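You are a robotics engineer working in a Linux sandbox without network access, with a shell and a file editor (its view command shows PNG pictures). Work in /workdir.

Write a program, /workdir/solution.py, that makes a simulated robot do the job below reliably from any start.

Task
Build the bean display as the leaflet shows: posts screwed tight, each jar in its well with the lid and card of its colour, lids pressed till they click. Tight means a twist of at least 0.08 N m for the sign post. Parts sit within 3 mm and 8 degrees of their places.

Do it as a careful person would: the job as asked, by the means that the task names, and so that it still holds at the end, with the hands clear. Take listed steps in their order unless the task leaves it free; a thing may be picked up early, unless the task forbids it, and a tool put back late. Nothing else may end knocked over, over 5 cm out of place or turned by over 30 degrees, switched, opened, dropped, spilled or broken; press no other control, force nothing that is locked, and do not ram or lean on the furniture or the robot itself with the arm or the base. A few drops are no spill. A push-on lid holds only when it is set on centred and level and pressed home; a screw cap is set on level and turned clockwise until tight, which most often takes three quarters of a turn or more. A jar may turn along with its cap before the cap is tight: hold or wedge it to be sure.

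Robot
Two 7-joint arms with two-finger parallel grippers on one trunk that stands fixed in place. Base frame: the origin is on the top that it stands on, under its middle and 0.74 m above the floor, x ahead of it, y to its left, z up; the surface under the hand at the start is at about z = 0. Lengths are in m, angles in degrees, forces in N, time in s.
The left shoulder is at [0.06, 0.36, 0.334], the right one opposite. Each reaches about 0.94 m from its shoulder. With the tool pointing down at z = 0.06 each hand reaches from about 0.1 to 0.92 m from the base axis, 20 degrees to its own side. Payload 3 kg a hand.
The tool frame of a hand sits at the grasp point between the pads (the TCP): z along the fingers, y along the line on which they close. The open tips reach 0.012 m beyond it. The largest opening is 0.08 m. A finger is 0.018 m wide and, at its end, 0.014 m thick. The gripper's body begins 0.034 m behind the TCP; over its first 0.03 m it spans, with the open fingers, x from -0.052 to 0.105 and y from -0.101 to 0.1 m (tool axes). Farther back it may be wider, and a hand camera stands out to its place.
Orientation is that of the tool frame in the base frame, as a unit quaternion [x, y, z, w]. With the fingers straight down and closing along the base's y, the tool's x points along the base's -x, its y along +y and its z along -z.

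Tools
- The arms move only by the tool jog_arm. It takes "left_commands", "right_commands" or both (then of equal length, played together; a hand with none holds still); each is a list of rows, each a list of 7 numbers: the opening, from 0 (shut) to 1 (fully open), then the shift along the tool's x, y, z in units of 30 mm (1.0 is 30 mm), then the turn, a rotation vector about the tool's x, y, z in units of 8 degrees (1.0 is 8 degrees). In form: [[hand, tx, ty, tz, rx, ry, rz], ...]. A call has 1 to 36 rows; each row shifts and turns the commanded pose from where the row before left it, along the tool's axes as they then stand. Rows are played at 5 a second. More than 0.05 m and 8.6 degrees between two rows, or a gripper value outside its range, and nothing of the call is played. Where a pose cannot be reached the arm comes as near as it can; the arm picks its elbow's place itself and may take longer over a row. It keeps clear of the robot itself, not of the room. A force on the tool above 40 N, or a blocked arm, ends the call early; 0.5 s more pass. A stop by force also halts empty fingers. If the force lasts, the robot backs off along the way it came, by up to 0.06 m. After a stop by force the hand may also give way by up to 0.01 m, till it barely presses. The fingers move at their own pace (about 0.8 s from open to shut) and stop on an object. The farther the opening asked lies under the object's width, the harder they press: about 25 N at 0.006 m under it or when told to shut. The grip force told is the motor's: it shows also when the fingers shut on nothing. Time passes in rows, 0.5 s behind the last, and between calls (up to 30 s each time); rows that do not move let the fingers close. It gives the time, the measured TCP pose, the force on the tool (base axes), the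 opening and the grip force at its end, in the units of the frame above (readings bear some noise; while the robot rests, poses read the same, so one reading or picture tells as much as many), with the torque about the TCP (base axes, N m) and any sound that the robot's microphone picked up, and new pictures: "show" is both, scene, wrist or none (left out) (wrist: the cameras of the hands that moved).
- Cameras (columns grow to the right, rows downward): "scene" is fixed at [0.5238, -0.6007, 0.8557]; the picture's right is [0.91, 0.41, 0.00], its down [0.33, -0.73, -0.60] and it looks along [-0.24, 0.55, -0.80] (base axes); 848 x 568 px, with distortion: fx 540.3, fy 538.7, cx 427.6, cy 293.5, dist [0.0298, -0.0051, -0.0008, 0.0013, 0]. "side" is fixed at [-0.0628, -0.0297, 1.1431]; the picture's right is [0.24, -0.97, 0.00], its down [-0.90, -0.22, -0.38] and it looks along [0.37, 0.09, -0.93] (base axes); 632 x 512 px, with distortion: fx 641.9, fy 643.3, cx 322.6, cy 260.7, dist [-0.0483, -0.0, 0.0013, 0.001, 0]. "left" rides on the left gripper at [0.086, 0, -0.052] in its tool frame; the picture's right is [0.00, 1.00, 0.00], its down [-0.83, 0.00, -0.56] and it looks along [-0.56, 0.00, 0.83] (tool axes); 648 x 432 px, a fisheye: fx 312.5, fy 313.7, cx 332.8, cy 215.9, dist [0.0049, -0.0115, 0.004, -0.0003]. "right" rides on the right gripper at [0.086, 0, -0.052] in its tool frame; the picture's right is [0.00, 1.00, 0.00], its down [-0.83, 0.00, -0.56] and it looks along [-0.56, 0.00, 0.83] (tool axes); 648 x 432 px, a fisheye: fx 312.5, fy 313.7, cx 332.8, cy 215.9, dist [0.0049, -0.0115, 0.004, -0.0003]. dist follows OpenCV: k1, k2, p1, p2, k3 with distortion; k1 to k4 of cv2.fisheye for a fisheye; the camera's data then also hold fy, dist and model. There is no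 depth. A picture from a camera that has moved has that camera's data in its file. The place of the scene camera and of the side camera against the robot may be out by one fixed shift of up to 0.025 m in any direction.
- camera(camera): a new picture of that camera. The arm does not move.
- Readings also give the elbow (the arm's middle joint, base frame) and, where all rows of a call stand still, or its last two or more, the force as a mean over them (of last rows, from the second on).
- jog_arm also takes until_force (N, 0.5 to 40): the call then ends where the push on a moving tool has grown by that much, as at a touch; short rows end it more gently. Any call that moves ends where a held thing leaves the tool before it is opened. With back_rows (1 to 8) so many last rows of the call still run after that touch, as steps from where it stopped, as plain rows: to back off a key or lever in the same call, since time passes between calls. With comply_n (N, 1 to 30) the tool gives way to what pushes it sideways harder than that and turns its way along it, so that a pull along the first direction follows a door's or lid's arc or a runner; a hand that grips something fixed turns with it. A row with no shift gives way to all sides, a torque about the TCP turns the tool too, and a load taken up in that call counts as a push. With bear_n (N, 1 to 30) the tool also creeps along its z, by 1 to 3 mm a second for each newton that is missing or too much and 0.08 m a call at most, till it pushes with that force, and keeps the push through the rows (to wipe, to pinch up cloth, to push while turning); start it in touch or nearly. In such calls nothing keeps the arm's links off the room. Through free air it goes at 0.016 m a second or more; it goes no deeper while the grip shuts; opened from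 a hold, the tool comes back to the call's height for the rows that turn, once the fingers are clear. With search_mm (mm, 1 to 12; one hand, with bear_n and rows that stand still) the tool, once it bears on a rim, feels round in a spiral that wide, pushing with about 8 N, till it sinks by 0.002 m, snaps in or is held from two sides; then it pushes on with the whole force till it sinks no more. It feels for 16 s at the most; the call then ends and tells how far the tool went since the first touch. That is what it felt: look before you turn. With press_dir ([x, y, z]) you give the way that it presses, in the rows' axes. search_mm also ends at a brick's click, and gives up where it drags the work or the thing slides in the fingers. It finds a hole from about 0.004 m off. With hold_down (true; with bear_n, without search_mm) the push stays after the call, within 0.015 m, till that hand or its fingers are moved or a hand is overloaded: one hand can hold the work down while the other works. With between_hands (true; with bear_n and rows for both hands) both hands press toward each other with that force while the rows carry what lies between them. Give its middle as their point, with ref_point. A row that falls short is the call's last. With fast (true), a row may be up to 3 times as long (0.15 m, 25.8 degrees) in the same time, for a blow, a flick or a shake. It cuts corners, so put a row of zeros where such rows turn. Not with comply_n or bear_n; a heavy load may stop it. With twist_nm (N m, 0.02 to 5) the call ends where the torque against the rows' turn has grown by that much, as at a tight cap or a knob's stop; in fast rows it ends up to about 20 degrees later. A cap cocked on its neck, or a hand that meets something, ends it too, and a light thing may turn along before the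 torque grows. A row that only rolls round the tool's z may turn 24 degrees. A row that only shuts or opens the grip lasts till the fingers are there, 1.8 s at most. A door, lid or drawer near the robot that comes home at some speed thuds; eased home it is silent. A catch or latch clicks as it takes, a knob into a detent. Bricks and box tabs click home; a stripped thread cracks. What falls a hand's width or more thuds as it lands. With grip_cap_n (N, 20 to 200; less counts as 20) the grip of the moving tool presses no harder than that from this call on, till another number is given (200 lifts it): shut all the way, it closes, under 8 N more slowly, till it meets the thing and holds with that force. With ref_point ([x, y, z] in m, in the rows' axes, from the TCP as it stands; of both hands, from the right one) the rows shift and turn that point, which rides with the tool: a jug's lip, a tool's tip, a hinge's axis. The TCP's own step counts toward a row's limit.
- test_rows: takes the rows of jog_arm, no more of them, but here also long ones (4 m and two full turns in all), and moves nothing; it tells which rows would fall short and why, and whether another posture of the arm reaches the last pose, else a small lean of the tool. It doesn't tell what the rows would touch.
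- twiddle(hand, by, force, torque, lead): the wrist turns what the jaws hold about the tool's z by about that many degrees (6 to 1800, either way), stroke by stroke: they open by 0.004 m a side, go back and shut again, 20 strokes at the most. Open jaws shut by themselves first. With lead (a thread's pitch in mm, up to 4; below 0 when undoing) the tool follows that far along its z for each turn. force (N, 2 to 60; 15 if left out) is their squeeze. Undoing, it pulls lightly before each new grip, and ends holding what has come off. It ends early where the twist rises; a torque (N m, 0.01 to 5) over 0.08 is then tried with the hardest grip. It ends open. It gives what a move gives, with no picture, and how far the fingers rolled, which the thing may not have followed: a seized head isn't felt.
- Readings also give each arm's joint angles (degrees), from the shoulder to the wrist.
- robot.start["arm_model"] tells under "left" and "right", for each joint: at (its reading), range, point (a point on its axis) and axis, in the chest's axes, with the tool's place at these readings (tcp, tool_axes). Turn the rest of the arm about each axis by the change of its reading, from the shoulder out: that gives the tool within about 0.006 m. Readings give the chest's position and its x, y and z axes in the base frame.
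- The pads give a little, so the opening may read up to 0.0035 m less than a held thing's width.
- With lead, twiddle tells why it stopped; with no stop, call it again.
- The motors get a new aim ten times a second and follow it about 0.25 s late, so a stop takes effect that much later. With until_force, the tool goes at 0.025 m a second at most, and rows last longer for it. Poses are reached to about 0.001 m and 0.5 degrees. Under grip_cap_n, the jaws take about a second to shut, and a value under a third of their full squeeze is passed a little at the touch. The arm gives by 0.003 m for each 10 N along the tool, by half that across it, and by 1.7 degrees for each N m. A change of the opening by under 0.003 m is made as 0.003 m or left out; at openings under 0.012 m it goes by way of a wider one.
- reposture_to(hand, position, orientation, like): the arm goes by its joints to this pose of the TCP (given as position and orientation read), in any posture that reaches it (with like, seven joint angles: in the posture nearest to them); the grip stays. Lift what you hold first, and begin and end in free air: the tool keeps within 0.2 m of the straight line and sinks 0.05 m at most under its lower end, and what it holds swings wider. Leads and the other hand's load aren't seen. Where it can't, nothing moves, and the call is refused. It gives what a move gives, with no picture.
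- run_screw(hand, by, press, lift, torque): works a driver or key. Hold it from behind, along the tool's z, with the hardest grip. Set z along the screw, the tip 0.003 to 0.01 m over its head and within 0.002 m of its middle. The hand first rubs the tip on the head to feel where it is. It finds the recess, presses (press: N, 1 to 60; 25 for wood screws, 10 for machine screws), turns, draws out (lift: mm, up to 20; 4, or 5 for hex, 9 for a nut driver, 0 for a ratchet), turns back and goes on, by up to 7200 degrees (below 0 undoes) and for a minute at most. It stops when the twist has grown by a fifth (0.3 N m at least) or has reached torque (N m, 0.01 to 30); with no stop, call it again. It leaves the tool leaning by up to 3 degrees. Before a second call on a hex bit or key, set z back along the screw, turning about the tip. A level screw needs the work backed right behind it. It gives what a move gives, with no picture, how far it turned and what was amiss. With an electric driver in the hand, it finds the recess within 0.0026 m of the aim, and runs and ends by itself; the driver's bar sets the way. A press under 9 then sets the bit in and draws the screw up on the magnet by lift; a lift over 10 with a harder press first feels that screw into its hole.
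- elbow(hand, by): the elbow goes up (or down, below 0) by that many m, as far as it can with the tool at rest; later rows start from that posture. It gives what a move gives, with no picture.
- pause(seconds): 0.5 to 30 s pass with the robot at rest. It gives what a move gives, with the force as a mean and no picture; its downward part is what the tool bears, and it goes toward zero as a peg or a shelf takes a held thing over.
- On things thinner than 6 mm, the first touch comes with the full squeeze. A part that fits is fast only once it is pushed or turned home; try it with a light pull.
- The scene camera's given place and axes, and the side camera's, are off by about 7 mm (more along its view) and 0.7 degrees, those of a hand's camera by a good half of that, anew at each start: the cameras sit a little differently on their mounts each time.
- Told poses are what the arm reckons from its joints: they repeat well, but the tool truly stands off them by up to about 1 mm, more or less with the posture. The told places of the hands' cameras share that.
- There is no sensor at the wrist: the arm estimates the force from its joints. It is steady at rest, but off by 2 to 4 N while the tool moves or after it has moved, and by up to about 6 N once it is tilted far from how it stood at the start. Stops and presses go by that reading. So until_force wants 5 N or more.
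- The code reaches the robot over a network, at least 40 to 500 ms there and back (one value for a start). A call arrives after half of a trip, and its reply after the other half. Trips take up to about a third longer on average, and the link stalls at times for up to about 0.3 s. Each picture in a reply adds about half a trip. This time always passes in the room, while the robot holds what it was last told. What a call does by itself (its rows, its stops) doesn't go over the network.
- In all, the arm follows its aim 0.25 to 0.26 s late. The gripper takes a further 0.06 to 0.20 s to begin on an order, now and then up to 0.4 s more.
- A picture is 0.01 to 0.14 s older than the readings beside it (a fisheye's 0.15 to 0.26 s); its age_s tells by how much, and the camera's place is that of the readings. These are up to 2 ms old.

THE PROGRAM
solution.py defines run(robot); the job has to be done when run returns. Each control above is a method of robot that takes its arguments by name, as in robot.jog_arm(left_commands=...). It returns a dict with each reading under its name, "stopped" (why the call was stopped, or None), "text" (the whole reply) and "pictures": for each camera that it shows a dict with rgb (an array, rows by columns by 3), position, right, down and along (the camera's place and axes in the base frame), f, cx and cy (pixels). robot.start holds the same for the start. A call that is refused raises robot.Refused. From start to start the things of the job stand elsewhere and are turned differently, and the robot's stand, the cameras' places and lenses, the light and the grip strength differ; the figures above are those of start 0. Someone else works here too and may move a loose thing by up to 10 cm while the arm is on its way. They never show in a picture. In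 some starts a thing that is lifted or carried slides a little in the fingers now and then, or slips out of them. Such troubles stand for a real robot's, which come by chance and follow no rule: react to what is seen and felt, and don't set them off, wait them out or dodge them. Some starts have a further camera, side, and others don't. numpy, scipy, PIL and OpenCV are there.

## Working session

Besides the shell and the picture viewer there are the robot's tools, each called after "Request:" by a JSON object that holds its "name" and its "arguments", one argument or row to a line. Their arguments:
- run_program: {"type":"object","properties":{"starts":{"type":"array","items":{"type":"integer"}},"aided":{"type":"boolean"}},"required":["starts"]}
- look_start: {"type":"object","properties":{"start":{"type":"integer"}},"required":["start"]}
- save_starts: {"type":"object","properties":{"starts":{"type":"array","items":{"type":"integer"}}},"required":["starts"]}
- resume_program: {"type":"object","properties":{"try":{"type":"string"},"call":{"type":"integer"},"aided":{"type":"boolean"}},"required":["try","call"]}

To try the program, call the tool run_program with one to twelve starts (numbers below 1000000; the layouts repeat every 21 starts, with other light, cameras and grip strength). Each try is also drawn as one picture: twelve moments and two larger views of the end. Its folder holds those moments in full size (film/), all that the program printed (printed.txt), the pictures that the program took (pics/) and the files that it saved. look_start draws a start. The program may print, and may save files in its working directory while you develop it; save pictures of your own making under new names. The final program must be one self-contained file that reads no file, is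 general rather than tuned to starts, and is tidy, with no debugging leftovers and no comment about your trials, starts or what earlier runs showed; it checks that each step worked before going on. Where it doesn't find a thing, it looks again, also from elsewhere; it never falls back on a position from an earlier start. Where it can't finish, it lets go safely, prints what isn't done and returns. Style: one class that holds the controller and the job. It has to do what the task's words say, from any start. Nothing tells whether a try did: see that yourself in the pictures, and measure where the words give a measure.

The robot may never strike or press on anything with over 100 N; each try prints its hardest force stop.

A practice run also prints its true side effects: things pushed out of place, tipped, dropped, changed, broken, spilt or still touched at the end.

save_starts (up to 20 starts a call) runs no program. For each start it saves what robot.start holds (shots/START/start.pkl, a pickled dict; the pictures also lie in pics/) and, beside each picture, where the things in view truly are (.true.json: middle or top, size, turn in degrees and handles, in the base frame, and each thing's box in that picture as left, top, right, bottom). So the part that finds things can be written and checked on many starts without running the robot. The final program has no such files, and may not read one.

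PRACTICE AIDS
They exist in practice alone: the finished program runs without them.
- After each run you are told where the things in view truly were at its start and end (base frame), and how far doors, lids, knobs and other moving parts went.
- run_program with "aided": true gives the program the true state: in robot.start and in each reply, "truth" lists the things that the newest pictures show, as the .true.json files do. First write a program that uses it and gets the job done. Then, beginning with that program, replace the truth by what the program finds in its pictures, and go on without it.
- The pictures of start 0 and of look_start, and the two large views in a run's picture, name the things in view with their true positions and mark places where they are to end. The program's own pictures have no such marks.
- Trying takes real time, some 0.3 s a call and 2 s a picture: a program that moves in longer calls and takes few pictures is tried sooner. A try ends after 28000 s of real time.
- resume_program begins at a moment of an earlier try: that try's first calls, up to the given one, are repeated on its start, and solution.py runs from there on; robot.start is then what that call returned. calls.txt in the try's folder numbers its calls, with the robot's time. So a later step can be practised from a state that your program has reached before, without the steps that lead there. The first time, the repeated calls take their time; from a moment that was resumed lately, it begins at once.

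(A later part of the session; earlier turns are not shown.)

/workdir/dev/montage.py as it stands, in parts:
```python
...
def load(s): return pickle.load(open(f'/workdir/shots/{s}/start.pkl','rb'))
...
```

View /workdir/dev/out/m1.png

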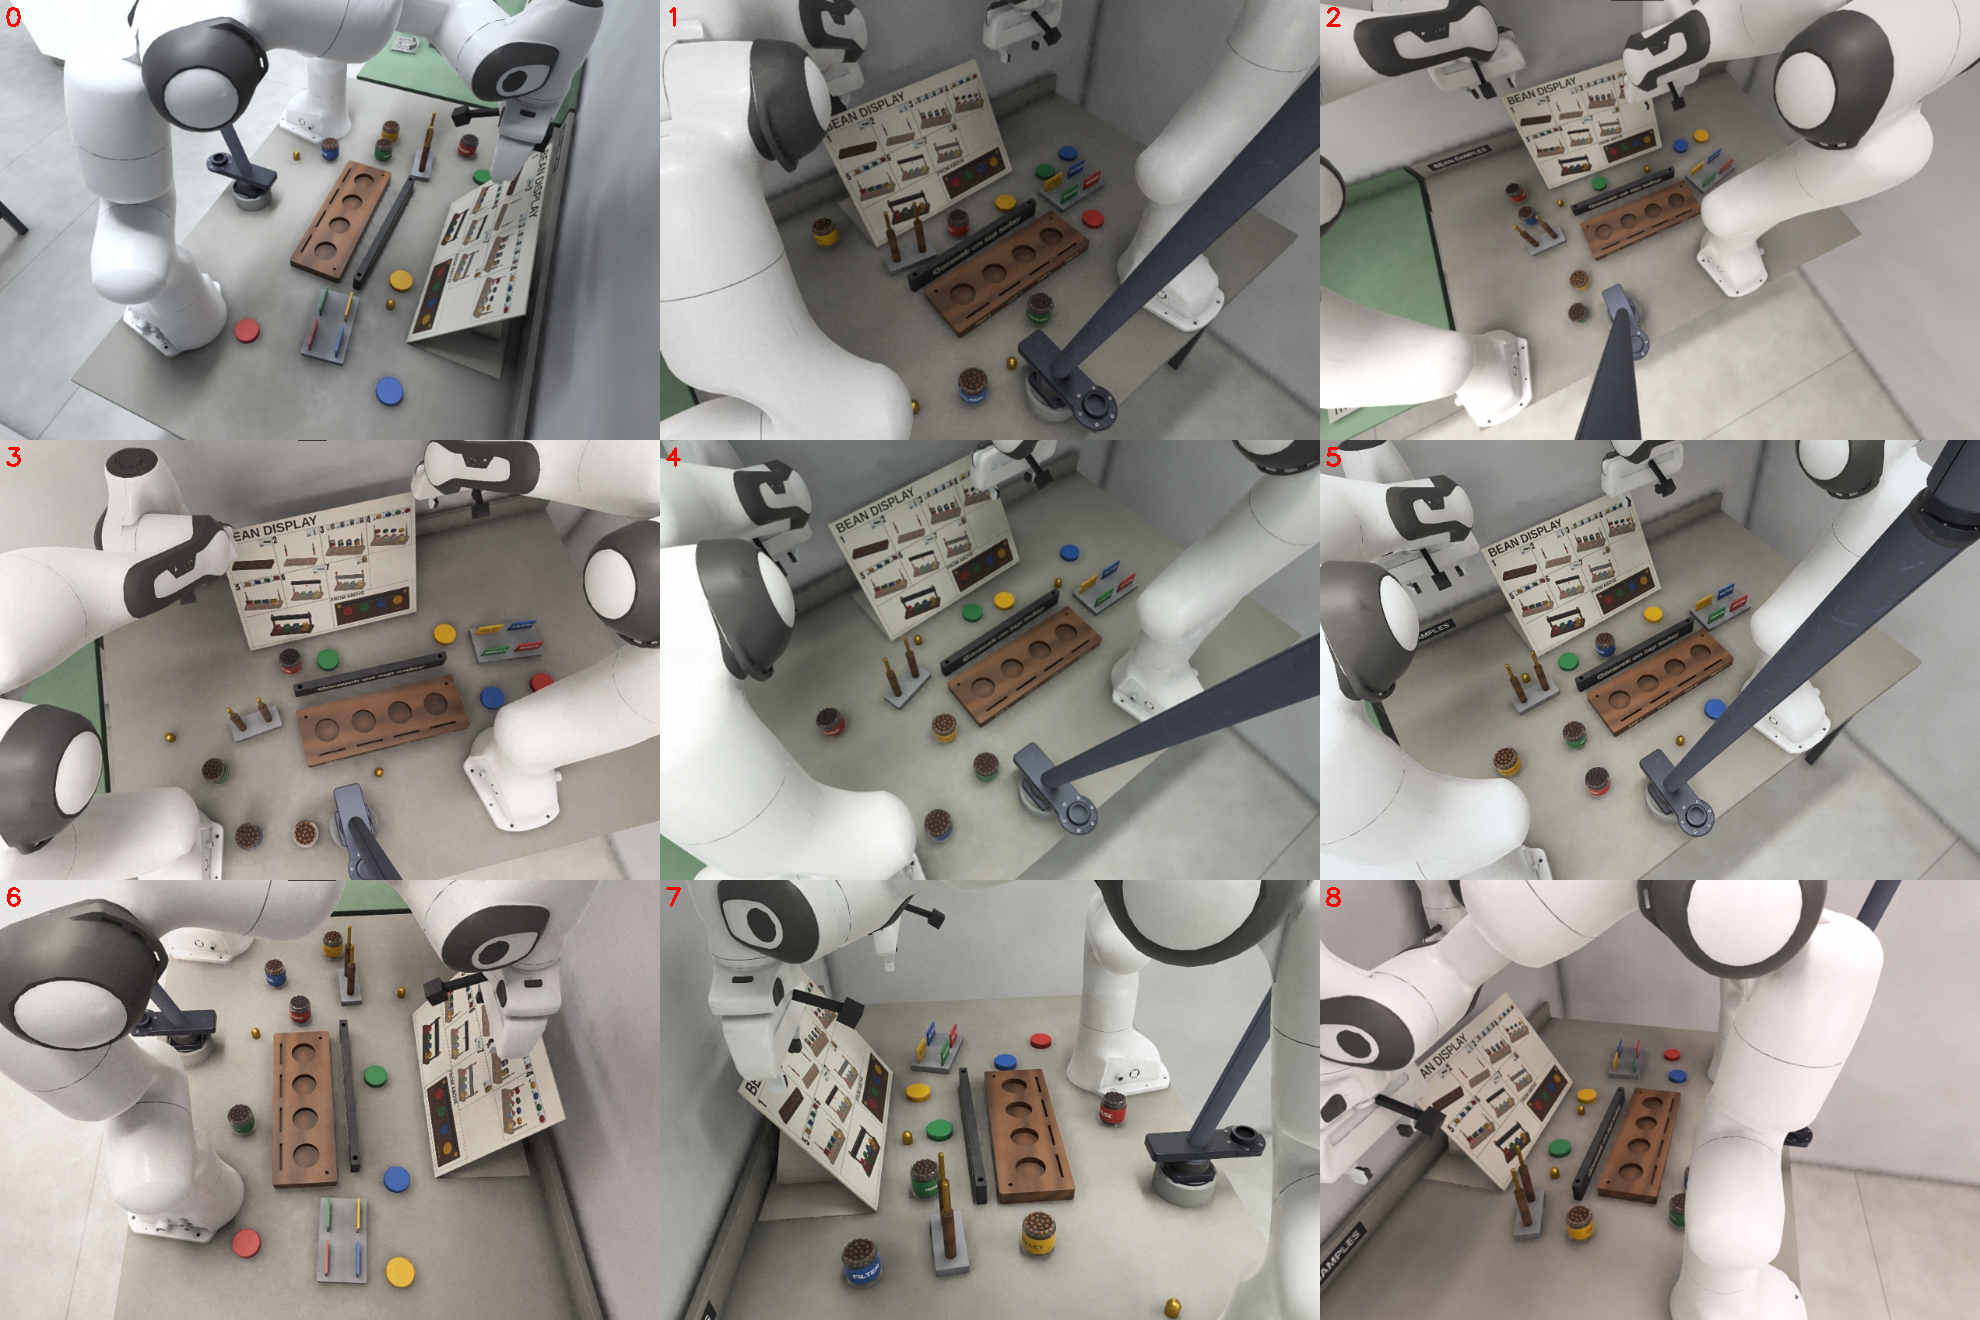

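View /workdir/dev/out/m2.png

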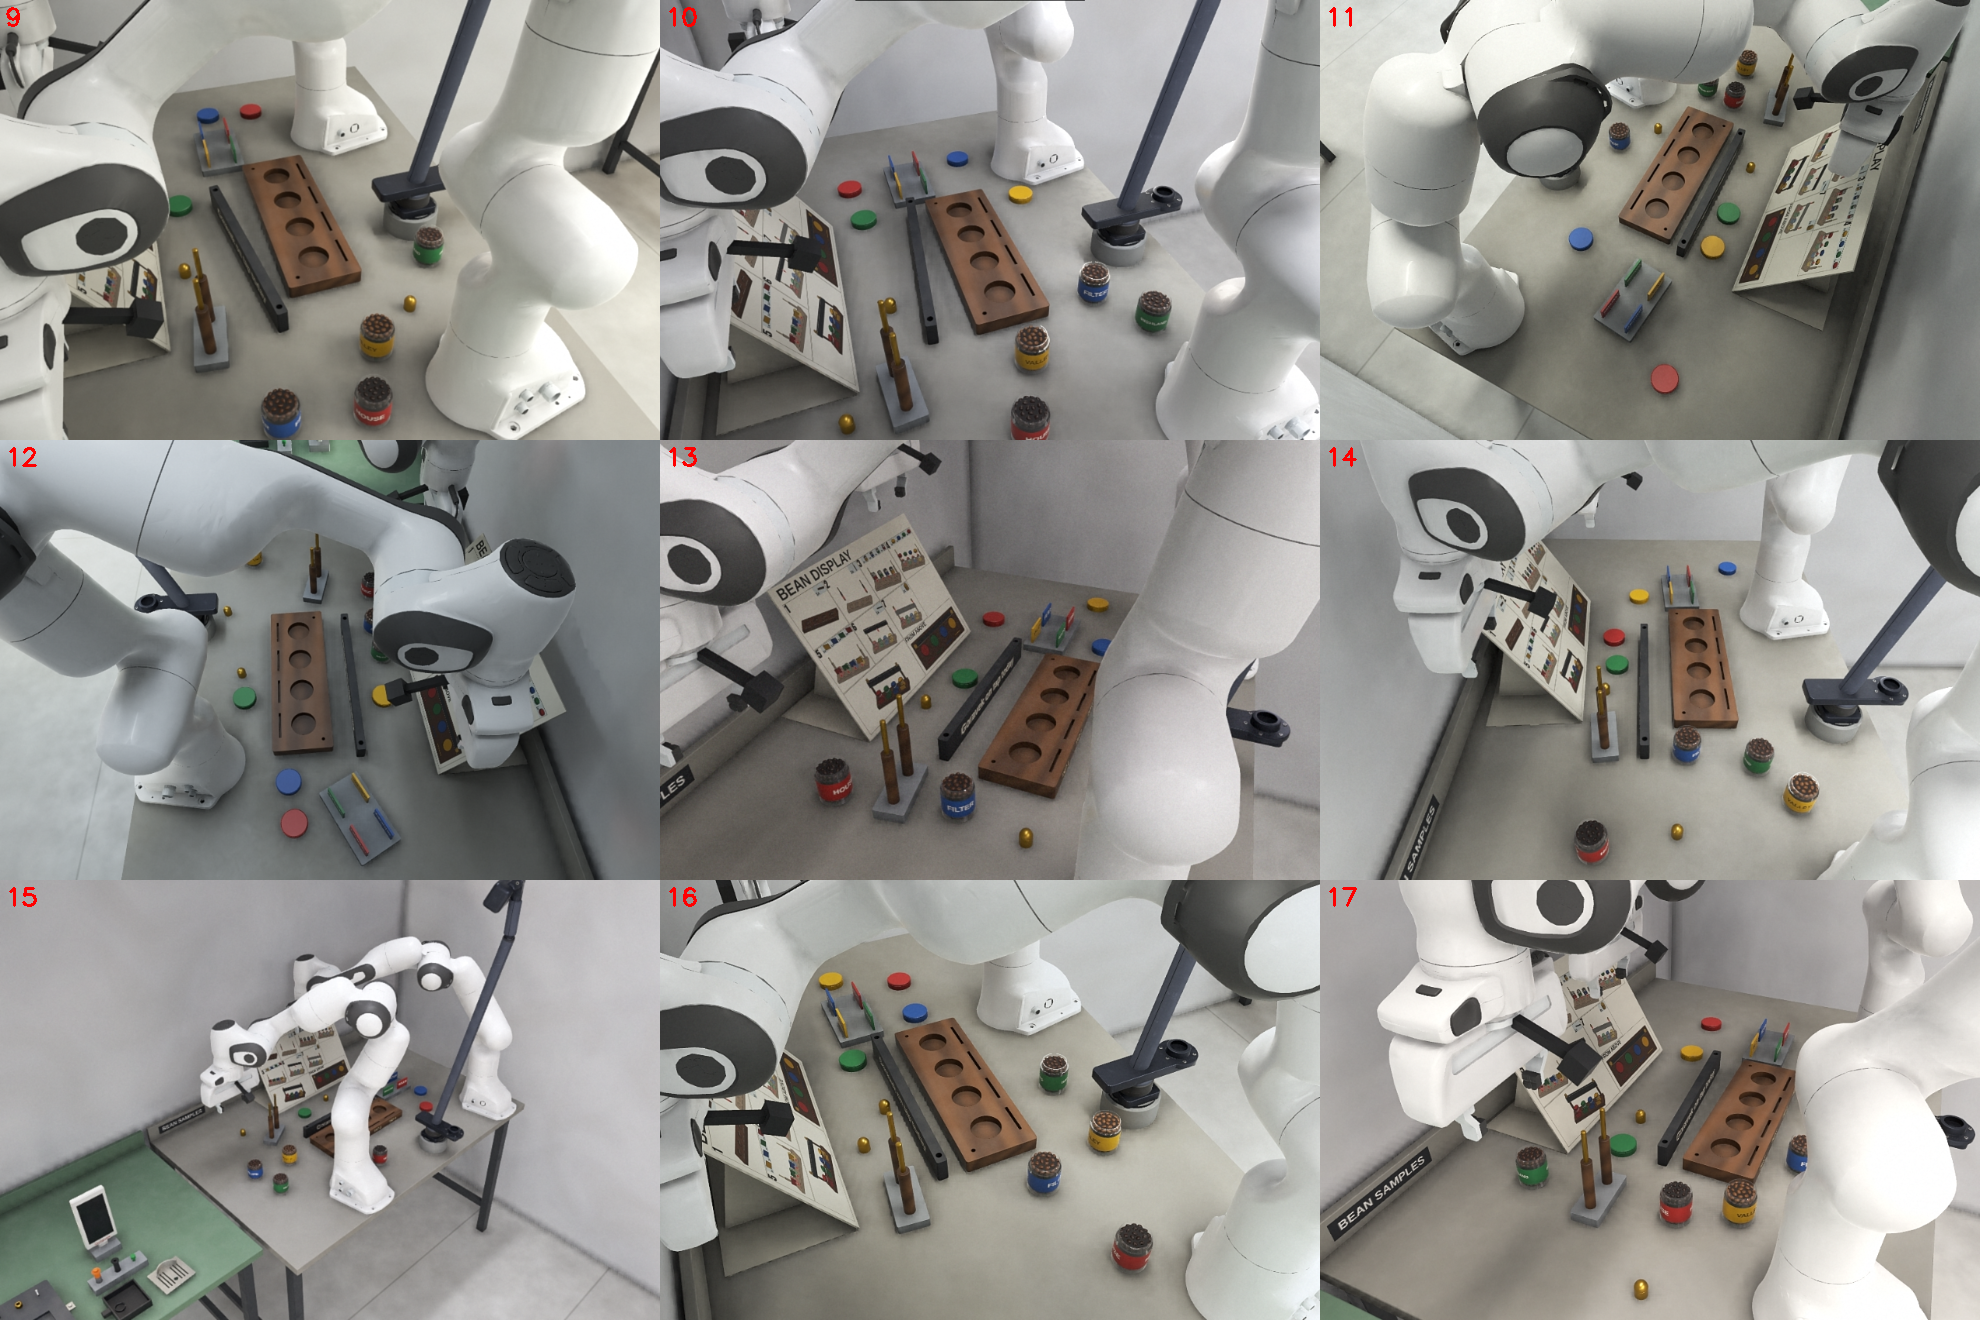

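```bash
cd /workdir; cat > dev/truth.py <<'E'
import json,glob,numpy as np
def truth(s):
    out=[]
    for f in glob.glob(f'/workdir/shots/{s}/pics/*.true.json'):
        for t in json.load(open(f))['things']:
            if not any(o['name']==t['name'] and np.allclose(o['centre'],t['centre'],atol=.002) for o in out): out.append(t)
    return out
if __name__=='__main__':
    names={}
    for s in range(40):
        for t in truth(s):
            names.setdefault(t['name'],[]).append((s,t))
    for n,l in names.items():
        c=np.array([t['centre'] for s,t in l]); y=np.array([t['yaw'] for s,t in l]); sz=np.array([t['size'] for s,t in l])
        print(n,len(l),c.min(0),c.max(0),y.min(),y.max(),sz.min(0),sz.max(0))
    for s in (0,21,1,22):
        print(s)
        for t in sorted(truth(s),key=lambda t:t['name']): print('  ',t['name'],t['centre'],t['yaw'])
E
python3 dev/truth.py
python3 -c "
import cv2
im=cv2.imread('shots/0/pics/000_right.png')
im=cv2.rotate(im[40:350,40:560],cv2.ROTATE_180)
cv2.imwrite('dev/out/a.png',cv2.resize(im,None,fx=3,fy=3,interpolation=cv2.INTER_CUBIC))
"
```

```text
house blend jar 40 [ 0.046 -0.194  0.031] [0.51  0.442 0.031] -170.0 146.0 [0.051 0.051 0.062] [0.051 0.051 0.062]
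house blend card 40 [ 0.25  -0.543  0.028] [ 0.382 -0.192  0.028] -105.0 -63.0 [0.056 0.004 0.046] [0.056 0.004 0.046]
highland coffee jar 40 [ 0.011 -0.207  0.031] [0.542 0.549 0.031] -177.0 179.0 [0.051 0.051 0.062] [0.051 0.051 0.062]
highland coffee card 40 [ 0.255 -0.472  0.028] [ 0.403 -0.112  0.028] -105.0 -63.0 [0.056 0.004 0.046] [0.056 0.004 0.046]
filter coffee jar 40 [ 0.032 -0.105  0.031] [0.532 0.567 0.031] -180.0 164.0 [0.051 0.051 0.062] [0.051 0.051 0.062]
filter coffee card 40 [ 0.306 -0.524  0.028] [ 0.436 -0.195  0.028] -105.0 -63.0 [0.056 0.004 0.046] [0.056 0.004 0.046]
valley coffee jar 40 [0.008 0.053 0.031] [0.591 0.524 0.031] -145.0 179.0 [0.051 0.051 0.062] [0.051 0.051 0.062]
valley coffee card 40 [ 0.311 -0.447  0.028] [ 0.457 -0.115  0.028] -105.0 -63.0 [0.056 0.004 0.046] [0.056 0.004 0.046]
brass finial 80 [ 0.038 -0.398  0.013] [0.535 0.46  0.013] -172.0 179.0 [0.02  0.02  0.026] [0.02  0.02  0.026]
header sign 40 [ 0.314 -0.192  0.023] [0.387 0.128 0.023] -96.0 -83.0 [0.36  0.018 0.045] [0.36  0.018 0.045]
jar lid 160 [ 0.035 -0.622  0.008] [0.564 0.317 0.008] -177.0 176.0 [0.052 0.052 0.015] [0.052 0.052 0.015]
sign post 40 [0.262 0.057 0.09 ] [0.453 0.461 0.09 ] -111.0 -56.0 [0.018 0.018 0.163] [0.018 0.018 0.163]
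0
   brass finial [0.446, -0.16, 0.013] 174.0
   brass finial [0.038, 0.186, 0.013] 157.0
   filter coffee card [0.379, -0.293, 0.028] -81.0
   filter coffee jar [0.125, 0.231, 0.031] 135.0
   header sign [0.368, 0.029, 0.023] -93.0
   highland coffee card [0.312, -0.222, 0.028] -81.0
   highland coffee jar [0.268, 0.289, 0.031] -107.0
   house blend card [0.324, -0.301, 0.028] -81.0
   house blend jar [0.485, 0.402, 0.031] -29.0
   jar lid [0.185, -0.341, 0.008] 98.0
   jar lid [0.552, 0.317, 0.008] 25.0
   jar lid [0.505, -0.338, 0.008] -21.0
   jar lid [0.448, -0.092, 0.008] -93.0
   sign post [0.381, 0.325, 0.09] -82.0
   valley coffee card [0.367, -0.214, 0.028] -81.0
   valley coffee jar [0.26, 0.372, 0.031] 139.0
21
   brass finial [0.446, -0.16, 0.013] 174.0
   brass finial [0.038, 0.186, 0.013] 157.0
   filter coffee card [0.379, -0.293, 0.028] -81.0
   filter coffee jar [0.125, 0.231, 0.031] 135.0
   header sign [0.368, 0.029, 0.023] -93.0
   highland coffee card [0.312, -0.222, 0.028] -81.0
   highland coffee jar [0.268, 0.289, 0.031] -107.0
   house blend card [0.324, -0.301, 0.028] -81.0
   house blend jar [0.485, 0.402, 0.031] -29.0
   jar lid [0.185, -0.341, 0.008] 98.0
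   jar lid [0.552, 0.317, 0.008] 25.0
   jar lid [0.505, -0.338, 0.008] -21.0
   jar lid [0.448, -0.092, 0.008] -93.0
   sign post [0.381, 0.325, 0.09] -82.0
   valley coffee card [0.367, -0.214, 0.028] -81.0
   valley coffee jar [0.26, 0.372, 0.031] 139.0
1
   brass finial [0.133, 0.207, 0.013] 75.0
   brass finial [0.086, 0.021, 0.013] 157.0
   filter coffee card [0.383, -0.455, 0.028] -90.0
   filter coffee jar [0.09, 0.108, 0.031] 43.0
   header sign [0.355, -0.104, 0.023] -89.0
   highland coffee card [0.327, -0.375, 0.028] -90.0
   highland coffee jar [0.132, -0.091, 0.031] 37.0
   house blend card [0.327, -0.455, 0.028] -90.0
   house blend jar [0.422, -0.103, 0.031] -26.0
   jar lid [0.246, -0.377, 0.008] -133.0
   jar lid [0.446, -0.408, 0.008] 89.0
   jar lid [0.462, -0.512, 0.008] 10.0
   jar lid [0.42, -0.247, 0.008] 63.0
   sign post [0.428, 0.061, 0.09] -102.0
   valley coffee card [0.383, -0.375, 0.028] -90.0
   valley coffee jar [0.591, 0.149, 0.031] 179.0
22
   brass finial [0.133, 0.207, 0.013] 75.0
   brass finial [0.086, 0.021, 0.013] 157.0
   filter coffee card [0.383, -0.455, 0.028] -90.0
   filter coffee jar [0.09, 0.108, 0.031] 43.0
   header sign [0.355, -0.105, 0.023] -89.0
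   highland coffee card [0.327, -0.375, 0.028] -90.0
   highland coffee jar [0.132, -0.092, 0.031] 37.0
   house blend card [0.327, -0.455, 0.028] -90.0
   house blend jar [0.422, -0.103, 0.031] -26.0
   jar lid [0.246, -0.378, 0.008] -133.0
   jar lid [0.446, -0.408, 0.008] 89.0
   jar lid [0.462, -0.512, 0.008] 10.0
   jar lid [0.42, -0.247, 0.008] 63.0
   sign post [0.428, 0.061, 0.09] -102.0
   valley coffee card [0.383, -0.375, 0.028] -90.0
   valley coffee jar [0.591, 0.149, 0.031] 179.0
```

View /workdir/dev/out/a.png

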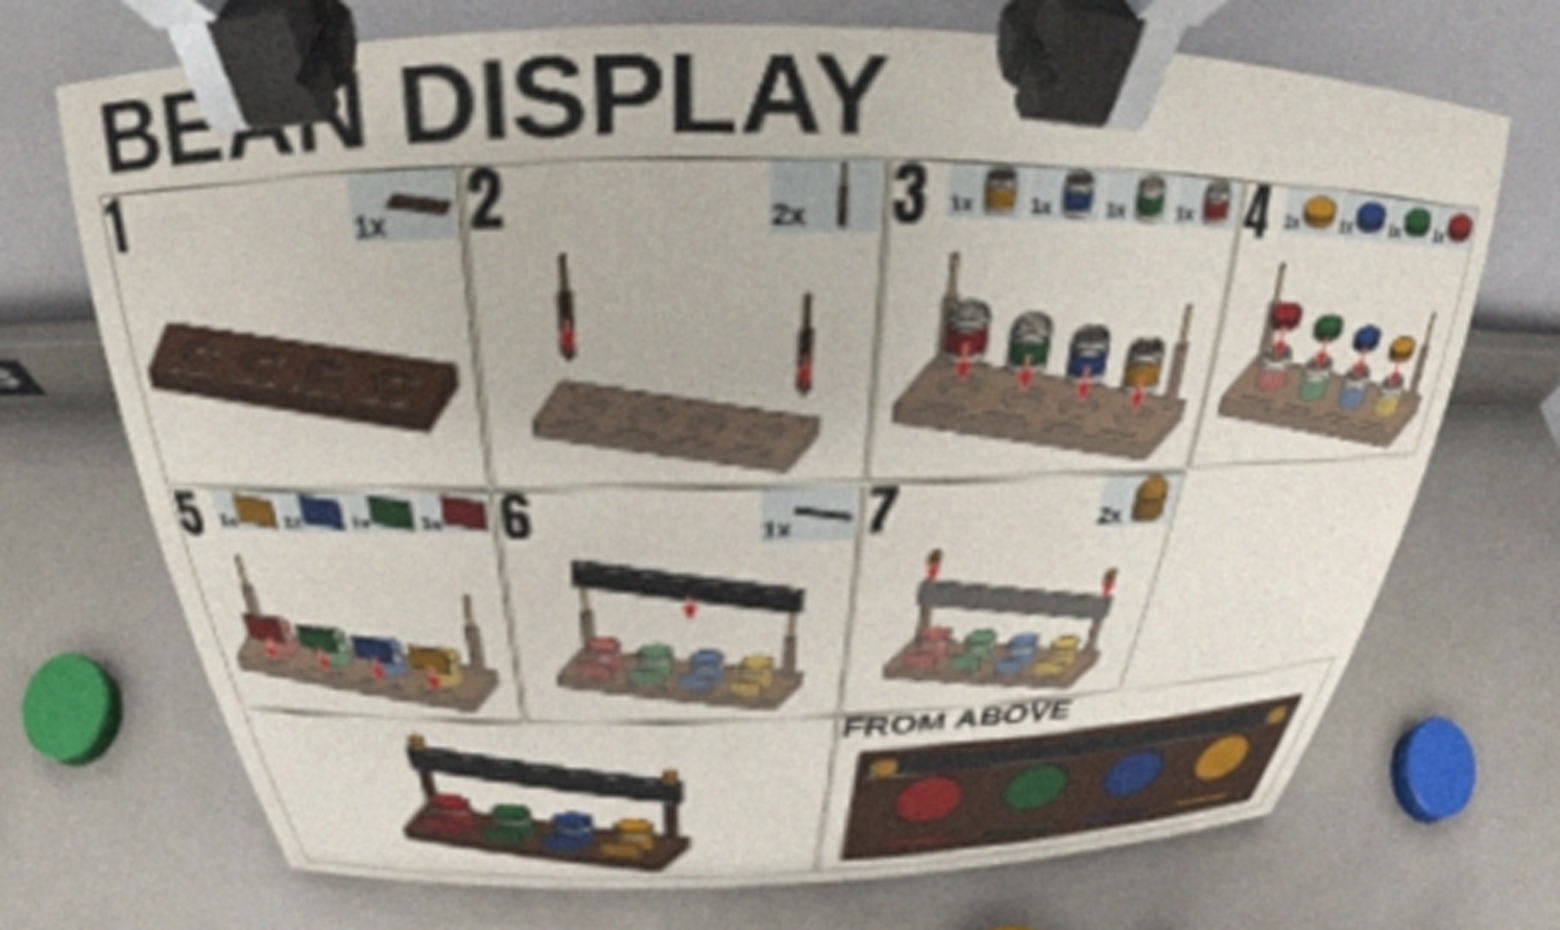

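```bash
cd /workdir
cat > dev/base_x.py <<'E'
import numpy as np, pickle, time
from scipy.spatial.transform import Rotation as Rot
def down(yaw=0,pitch=0):
    R=np.diag([-1.,1,-1])
    return Rot.from_euler('z',yaw,degrees=True).as_matrix()@R@Rot.from_euler('y',pitch,degrees=True).as_matrix()
class X:
    def __init__(s,robot):
        s.r=robot; s.last=robot.start; s.op={h:min(1,robot.start[h+'_width']/0.08) for h in('left','right')}; s.n=0; s.shots=[]
    def pose(s,h):
        return np.array(s.last[h+'_position']),Rot.from_quat(s.last[h+'_orientation']).as_matrix()
    def rows(s,h,p1,R1,op,step=0.045,ang=8):
        p0,R0=s.pose(h); p1=np.array(p1,float)
        rv=Rot.from_matrix(R0.T@R1).as_rotvec()
        n=max(1,int(np.ceil(max(np.linalg.norm(p1-p0)/step,np.degrees(np.linalg.norm(rv))/ang))))
        rows=[];R=R0
        for i in range(n):
            rows.append([op,*(R.T@(p1-p0)/n/0.03),*(np.degrees(rv)/n/8)])
            R=R@Rot.from_rotvec(rv/n).as_matrix()
        return [[float(v) for v in r] for r in rows]
    def go(s,h,p,R=None,op=None,step=0.045,**kw):
        if R is None: R=s.pose(h)[1]
        if op is not None: s.op[h]=op
        rows=s.rows(h,p,R,s.op[h],step)
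        for i in range(0,len(rows),36):
            s.last=s.r.jog_arm(**{h+'_commands':rows[i:i+36]},**kw)
        q,Q=s.pose(h)
        print('go',h,np.round(p,4),'err',np.round((q-p)*1000,1),np.round(np.degrees(Rot.from_matrix(Q@R.T).as_rotvec()),2),'F',s.last[h+'_contact_force'],'J',s.last[h+'_joint angles'],'t',s.last['clock'],s.last['stopped'])
        return s.last
    def grip(s,h,op,**kw):
        s.op[h]=op
        s.last=s.r.jog_arm(**{h+'_commands':[[op,0,0,0,0,0,0]]},**kw)
        print('grip',h,s.last[h+'_width'],s.last[h+'_grasp_force'],s.last[h+'_contact_force'],s.last['stopped'])
    def shot(s,cam,tag=''):
        r=s.r.camera(camera=cam)
        s.shots.append(dict(tag=tag,cam=cam,pic=r['pictures'][cam],read={k:v for k,v in s.last.items() if k!='pictures'},truth=r.get('truth')))
        print('shot',len(s.shots)-1,cam,tag)
        return r
    def save(s): pickle.dump(s.shots,open('shots.pkl','wb'))
E
cat dev/base_x.py > solution.py; cat >> solution.py <<'E'
def run(robot):
    x=X(robot)
    print(robot.start['truth'])
    r=robot.camera(camera='left'); print(r.keys()); print(r['text'])
    x.go('right',[0.45,-0.3,0.33],down(0)); print(x.last['text'])
    x.shot('right'); 
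    x.go('right',[0.35,0.0,0.25],down(0)); x.shot('right','base')
    x.go('right',[0.30,0.03,0.15],down(0)); x.shot('right','base')
    x.go('right',[0.29,-0.08,0.09],down(0)); x.shot('right','base');x.shot('scene');x.shot('side')
    x.go('right',[0.25,-0.04,0.07],down(0,-25)); x.shot('right','base')
    x.go('right',[0.36,-0.26,0.12],down(0)); x.shot('right','cards')
    x.go('right',[0.36,-0.26,0.10],down(0,25)); x.shot('right','cards')
    x.go('right',[0.45,-0.13,0.09],down(0)); x.shot('right','lid')
    x.go('right',[0.42,-0.1,0.25],down(0))
    x.go('right',[0.48,0.0,0.20],down(0,25)); x.shot('right','leaflet')
    x.go('right',[0.4,-0.3,0.25],down(0))
    x.go('left',[0.38,0.3,0.25],down(0)); x.shot('left','posts')
    x.go('left',[0.38,0.3,0.2],down(0)); x.shot('left','posts')
    x.go('left',[0.3,0.1,0.25],down(0));
    x.go('left',[0.27,0.15,0.1],down(-90)); x.shot('left','jar')
    x.shot('scene');x.shot('side')
    print(robot.test_rows(left_commands=[[1,0,0,3,0,0,0],[1,10,0,0,0,0,0]]))
    x.save()
E
```

```text
(no output)
```

Request:
{"name": "run_program", "arguments": {
  "starts": [0],
  "aided": true
}}

```text
start 0: the program ran to its end; ended at 35 s after 33 calls; force stops 0; side effects: none; picture: runs/003_start0/film.png
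truly, at the start (base frame, m): house blend jar middle [0.485, 0.402, 0.031], turned -29.0 degrees; house blend card middle [0.324, -0.301, 0.028], turned -81.0 degrees; highland coffee jar middle [0.268, 0.289, 0.031], turned -107.0 degrees; highland coffee card middle [0.312, -0.222, 0.028], turned -81.0 degrees; filter coffee jar middle [0.125, 0.231, 0.031], turned 135.0 degrees; filter coffee card middle [0.379, -0.293, 0.028], turned -81.0 degrees; valley coffee jar middle [0.26, 0.372, 0.031], turned 139.0 degrees; valley coffee card middle [0.367, -0.214, 0.028], turned -81.0 degrees; brass finial middle [0.446, -0.16, 0.013], turned 174.0 degrees; brass finial middle [0.038, 0.186, 0.013], turned 157.0 degrees; header sign middle [0.368, 0.029, 0.023], turned -93.0 degrees; jar lid middle [0.185, -0.341, 0.008], turned 98.0 degrees; jar lid middle [0.552, 0.317, 0.008], turned 25.0 degrees; jar lid middle [0.505, -0.338, 0.008], turned -21.0 degrees; jar lid middle [0.448, -0.092, 0.008], turned -93.0 degrees; sign post middle [0.381, 0.325, 0.09], turned -82.0 degrees
truly, at the end (base frame, m): house blend jar middle [0.485, 0.402, 0.031], turned -29.0 degrees; house blend card middle [0.324, -0.301, 0.028], turned -81.0 degrees; highland coffee jar middle [0.268, 0.289, 0.031], turned -107.0 degrees; highland coffee card middle [0.312, -0.222, 0.028], turned -81.0 degrees; filter coffee jar middle [0.125, 0.231, 0.031], turned 135.0 degrees; filter coffee card middle [0.379, -0.293, 0.028], turned -81.0 degrees; valley coffee card middle [0.367, -0.214, 0.028], turned -81.0 degrees; brass finial middle [0.446, -0.16, 0.013], turned 174.0 degrees; brass finial middle [0.038, 0.186, 0.013], turned 157.0 degrees; header sign middle [0.368, 0.029, 0.023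], turned -93.0 degrees; jar lid middle [0.185, -0.341, 0.008], turned 98.0 degrees; jar lid middle [0.552, 0.317, 0.008], turned 25.0 degrees; jar lid middle [0.505, -0.338, 0.008], turned -21.0 degrees; jar lid middle [0.448, -0.092, 0.008], turned -93.0 degrees; sign post middle [0.381, 0.325, 0.09], turned -82.0 degrees; sign post middle [0.389, 0.266, 0.09], turned -82.0 degrees
9.3, 15.5, -32.2] t 33.6 None
shot 13 left jar
shot 14 scene 
shot 15 side 
{'stopped': None, 'text': 'every row is in reach', 'every row is in reach': '', 'truth': [{'name': 'house blend jar', 'centre': [0.485, 0.402, 0.031], 'size': [0.051, 0.051, 0.062], 'yaw': -29.0, 'tilt': 0, 'foot_top_z': [0.0, 0.062]}, {'name': 'house blend card', 'centre': [0.324, -0.301, 0.028], 'size': [0.056, 0.004, 0.046], 'yaw': -81.0, 'tilt': 0, 'foot_top_z': [0.005, 0.051]}, {'name': 'highland coffee jar', 'centre': [0.268, 0.289, 0.031], 'size': [0.051, 0.051, 0.062], 'yaw': -107.0, 'tilt': 0, 'foot_top_z': [0.0, 0.062]}, {'name': 'highland coffee card', 'centre': [0.312, -0.222, 0.028], 'size': [0.056, 0.004, 0.046], 'yaw': -81.0, 'tilt': 0, 'foot_top_z': [0.005, 0.051]}, {'name': 'filter coffee jar', 'centre': [0.125, 0.231, 0.031], 'size': [0.051, 0.051, 0.062], 'yaw': 135.0, 'tilt': 0, 'foot_top_z': [0.0, 0.062]}, {'name': 'filter coffee card', 'centre': [0.379, -0.293, 0.028], 'size': [0.056, 0.004, 0.046], 'yaw': -81.0, 'tilt': 0, 'foot_top_z': [0.005, 0.051]}, {'name': 'valley coffee jar', 'centre': [0.26, 0.372, 0.031], 'size': [0.051, 0.051, 0.062], 'yaw': 139.0, 'tilt': 0, 'foot_top_z': [0.0, 0.062]}, {'name': 'valley coffee card', 'centre': [0.367, -0.214, 0.028], 'size': [0.056, 0.004, 0.046], 'yaw': -81.0, 'tilt': 0, 'foot_top_z': [0.005, 0.051]}, {'name': 'brass finial', 'centre': [0.446, -0.16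, 0.013], 'size': [0.02, 0.02, 0.026], 'yaw': 174.0, 'tilt': 0, 'foot_top_z': [0.0, 0.026]}, {'name': 'brass finial', 'centre': [0.038, 0.186, 0.013], 'size': [0.02, 0.02, 0.026], 'yaw': 157.0, 'tilt': 0, 'foot_top_z': [0.0, 0.026]}, {'name': 'header sign', 'centre': [0.368, 0.029, 0.023], 'size': [0.36, 0.018, 0.045], 'yaw': -93.0, 'tilt': 0, 'foot_top_z': [0.0, 0.045]}, {'name': 'jar lid', 'centre': [0.185, -0.341, 0.008], 'size': [0.052, 0.052, 0.015], 'yaw': 98.0, 'tilt': 0, 'foot_top_z': [0.0, 0.015]}, {'name': 'jar lid', 'centre': [0.552, 0.317, 0.008], 'size': [0.052, 0.052, 0.015], 'yaw': 25.0, 'tilt': 0, 'foot_top_z': [0.0, 0.015]}, {'name': 'jar lid', 'centre': [0.505, -0.338, 0.008], 'size': [0.052, 0.052, 0.015], 'yaw': -21.0, 'tilt': 0, 'foot_top_z': [0.0, 0.015]}, {'name': 'jar lid', 'centre': [0.448, -0.092, 0.008], 'size': [0.052, 0.052, 0.015], 'yaw': -93.0, 'tilt': 0, 'foot_top_z': [0.0, 0.015]}, {'name': 'sign post', 'centre': [0.381, 0.325, 0.09], 'size': [0.018, 0.018, 0.163], 'yaw': -82.0, 'tilt': 0, 'foot_top_z': [0.008, 0.171]}], 'pictures': {}}
```

```bash
cd /workdir; ls runs/003_start0 runs/003_start0/pics; tail -n +2 runs/003_start0/printed.txt | cut -c1-220; head -8 runs/003_start0/calls.txt | cut -c1-200
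cat > dev/mont.py <<'E'
import pickle,cv2,numpy as np,sys
def mont(ims,out,cols=3,scale=1.0,labels=None):
    o=[]
    for i,im in enumerate(ims):
        im=cv2.resize(im[...,::-1].copy(),(int(648*scale),int(432*scale)),interpolation=cv2.INTER_CUBIC)
        if labels: cv2.putText(im,str(labels[i]),(5,20),0,0.6,(0,0,255),2)
        o.append(im)
    while len(o)%cols: o.append(np.zeros_like(o[0]))
    cv2.imwrite(out,np.vstack([np.hstack(o[i:i+cols]) for i in range(0,len(o),cols)]))
if __name__=='__main__':
    S=pickle.load(open(sys.argv[1],'rb')); idx=[int(a) for a in sys.argv[4:]]
    mont([S[i]['pic']['rgb'] for i in idx],'/workdir/dev/out/a.png',int(sys.argv[2]),float(sys.argv[3]),idx)
E
python3 dev/mont.py runs/003_start0/shots.pkl 2 1.4 2 3 6 7 8 9
```

```text
runs/003_start0:
calls.txt
film
film.png
pics
printed.txt
shots.pkl
solution.py

runs/003_start0/pics:
000_left.json
000_left.png
000_right.json
000_right.png
000_scene.json
000_scene.png
000_side.json
000_side.png
001_left.json
001_left.png
003_right.json
003_right.png
006_right.json
006_right.png
008_right.json
008_right.png
010_right.json
010_right.png
011_scene.json
011_scene.png
012_side.json
012_side.png
014_right.json
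014_right.png
017_right.json
017_right.png
019_right.json
019_right.png
021_right.json
021_right.png
025_right.json
025_right.png
029_left.json
029_left.png
031_left.json
031_left.png
035_left.json
035_left.png
036_scene.json
036_scene.png
037_side.json
037_side.png
dict_keys(['stopped', 'text', 'taken', 'truth', 'pictures'])
taken
go right [ 0.45 -0.3   0.33] err [-0.4 -0.3 -0.8] [0.23 0.   0.11] F [-1.4, -0.6, 1.3] J [18.5, -27.2, -9.2, 146.2, -4.6, 60.7, 12.5] t 2.5 None
clock: 2.5
left_position: [0.3173, 0.4731, 0.3344]
left_orientation: [-0.001, 1.0, 0.0, 0.0]
left_contact_force: [0.8, -0.5, -0.1]
left_moment: [0.08, 0.08, -0.03]
left_width: 0.08
left_grasp_force: 0.0
left_joint angles: [3.8, -56.1, -24.1, 160.6, -20.6, 74.0, -4.2]
left_elbow: [-0.158, 0.4081, 0.5731]
right_position: [0.4496, -0.3003, 0.3292]
right_orientation: [-0.001, 1.0, 0.002, 0.0]
right_contact_force: [-1.4, -0.6, 1.3]
right_moment: [0.22, -0.05, 0.23]
right_width: 0.08
right_grasp_force: 0.0
right_joint angles: [18.5, -27.2, -9.2, 146.2, -4.6, 60.7, 12.5]
right_elbow: [-0.0039, -0.395, 0.652]
right joints allow a turn about the tool's z of: [160.0, -270.0]
chest position: [-0.0, 0.0001, 0.3342]
chest axes: [[1.0, -0.0001, 0.0], [0.0001, 1.0, 0.0], [0.0, 0.0, 1.0]]
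shot 0 right 
go right [0.35 0.   0.25] err [ 0.4 -0.7 -0.7] [-0.11  0.11  0.  ] F [-1.1, -1.2, 1.2] J [34.8, -8.4, 16.2, 141.1, 3.1, 47.1, 48.7] t 5.1 None
shot 1 right base
go right [0.3  0.03 0.15] err [0.7 0.4 0.1] [-0.11  0.    0.  ] F [-1.1, -1.4, 0.8] J [37.5, 3.9, 20.6, 145.3, -2.8, 31.2, 60.4] t 6.6 None
shot 2 right base
go right [ 0.29 -0.08  0.09] err [ 0.1 -0.9 -0.3] [0.   0.11 0.  ] F [-0.7, -1.5, 1.5] J [32.8, 2.4, 17.0, 162.8, -2.5, 15.0, 52.2] t 8.2 None
shot 3 right base
shot 4 scene 
shot 5 side 
go right [ 0.25 -0.04  0.07] err [0.2 0.1 0.6] [ 0.27 -0.54 -0.17] F [-0.2, -2.8, 1.2] J [141.0, 31.1, -54.2, 161.6, 47.7, -1.0, 43.6] t 12.6 None
shot 6 right base
go right [ 0.36 -0.26  0.12] err [ 0.8  1.5 -0.4] [-0.23  0.46  0.11] F [-1.1, -1.2, 1.0] J [139.4, 23.8, -107.4, 167.2, 49.8, 30.5, -15.3] t 15.4 None
shot 7 right cards
go right [ 0.36 -0.26  0.1 ] err [-0.1  0.1  0. ] [-0.22 -0.29  0.05] F [-2.2, 0.7, 0.5] J [97.0, 13.5, -77.6, 154.0, 26.2, 50.9, -4.6] t 17.8 None
shot 8 right cards
go right [ 0.45 -0.13  0.09] err [-0.2 -0.7  0.5] [ 0.    0.34 -0.23] F [-2.8, -1.5, 1.1] J [93.5, 25.3, -56.8, 143.1, 45.3, 30.6, -1.4] t 19.5 None
shot 9 right lid
go right [ 0.42 -0.1   0.25] err [-0.5 -1.1 -0.5] [ 0.34 -0.34  0.23] F [0.1, -0.7, -0.8] J [148.4, 27.9, -113.4, 143.2, 32.5, 53.0, 11.3] t 21.2 None
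go right [0.48 0.   0.2 ] err [ 0.3  0.2 -0.6] [-0.22  0.29  0.05] F [-3.2, -2.2, 1.5] J [82.8, 33.6, -54.2, 105.7, 38.4, 82.2, 12.8] t 23.1 None
shot 10 right leaflet
go right [ 0.4  -0.3   0.25] err [-1.2  0.5  0.1] [ 0.11 -0.34 -0.34] F [-1.5, -0.6, 2.1] J [58.5, -44.4, -50.4, 159.1, -39.0, 59.1, 40.4] t 25.6 None
go left [0.38 0.3  0.25] err [0.  0.1 0.6] [0.23 0.11 0.23] F [1.1, 1.2, -0.7] J [19.7, -34.5, -9.8, 164.1, -7.5, 50.4, 16.5] t 27.2 None
shot 11 left posts
go left [0.38 0.3  0.2 ] err [ 0.2 -0.3 -0.5] [0.   0.   0.11] F [0.7, -0.4, 0.9] J [19.6, -26.9, -10.6, 167.6, -7.6, 39.2, 16.1] t 28.5 None
shot 12 left posts
go left [0.3  0.1  0.25] err [-1.4  0.7  0.2] [-0.11 -0.23 -0.34] F [2.4, 1.4, -2.2] J [38.8, -28.7, 9.2, 160.1, 5.8, 48.3, 42.7] t 30.5 None
go left [0.27 0.15 0.1 ] err [0.2 0.  0.3] [ 0.16  0.   -0.  ] F [1.5, -1.5, -0.2] J [70.2, -9.6, -31.5, 173.7, -19.3, 15.5, -32.2] t 33.6 None
shot 13 left jar
shot 14 scene 
shot 15 side 
{'stopped': None, 'text': 'every row is in reach', 'every row is in reach': '', 'truth': [{'name': 'house blend jar', 'centre': [0.485, 0.402, 0.031], 'size': [0.051, 0.051, 0.062], 'yaw': -29.0, 'tilt': 0, 'foot_top_z':
1 0.1 s camera
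2 2.5 s jog_arm
3 2.6 s camera
4 5.1 s jog_arm
5 5.2 s camera
6 6.6 s jog_arm
7 6.7 s camera
8 8.2 s jog_arm
```

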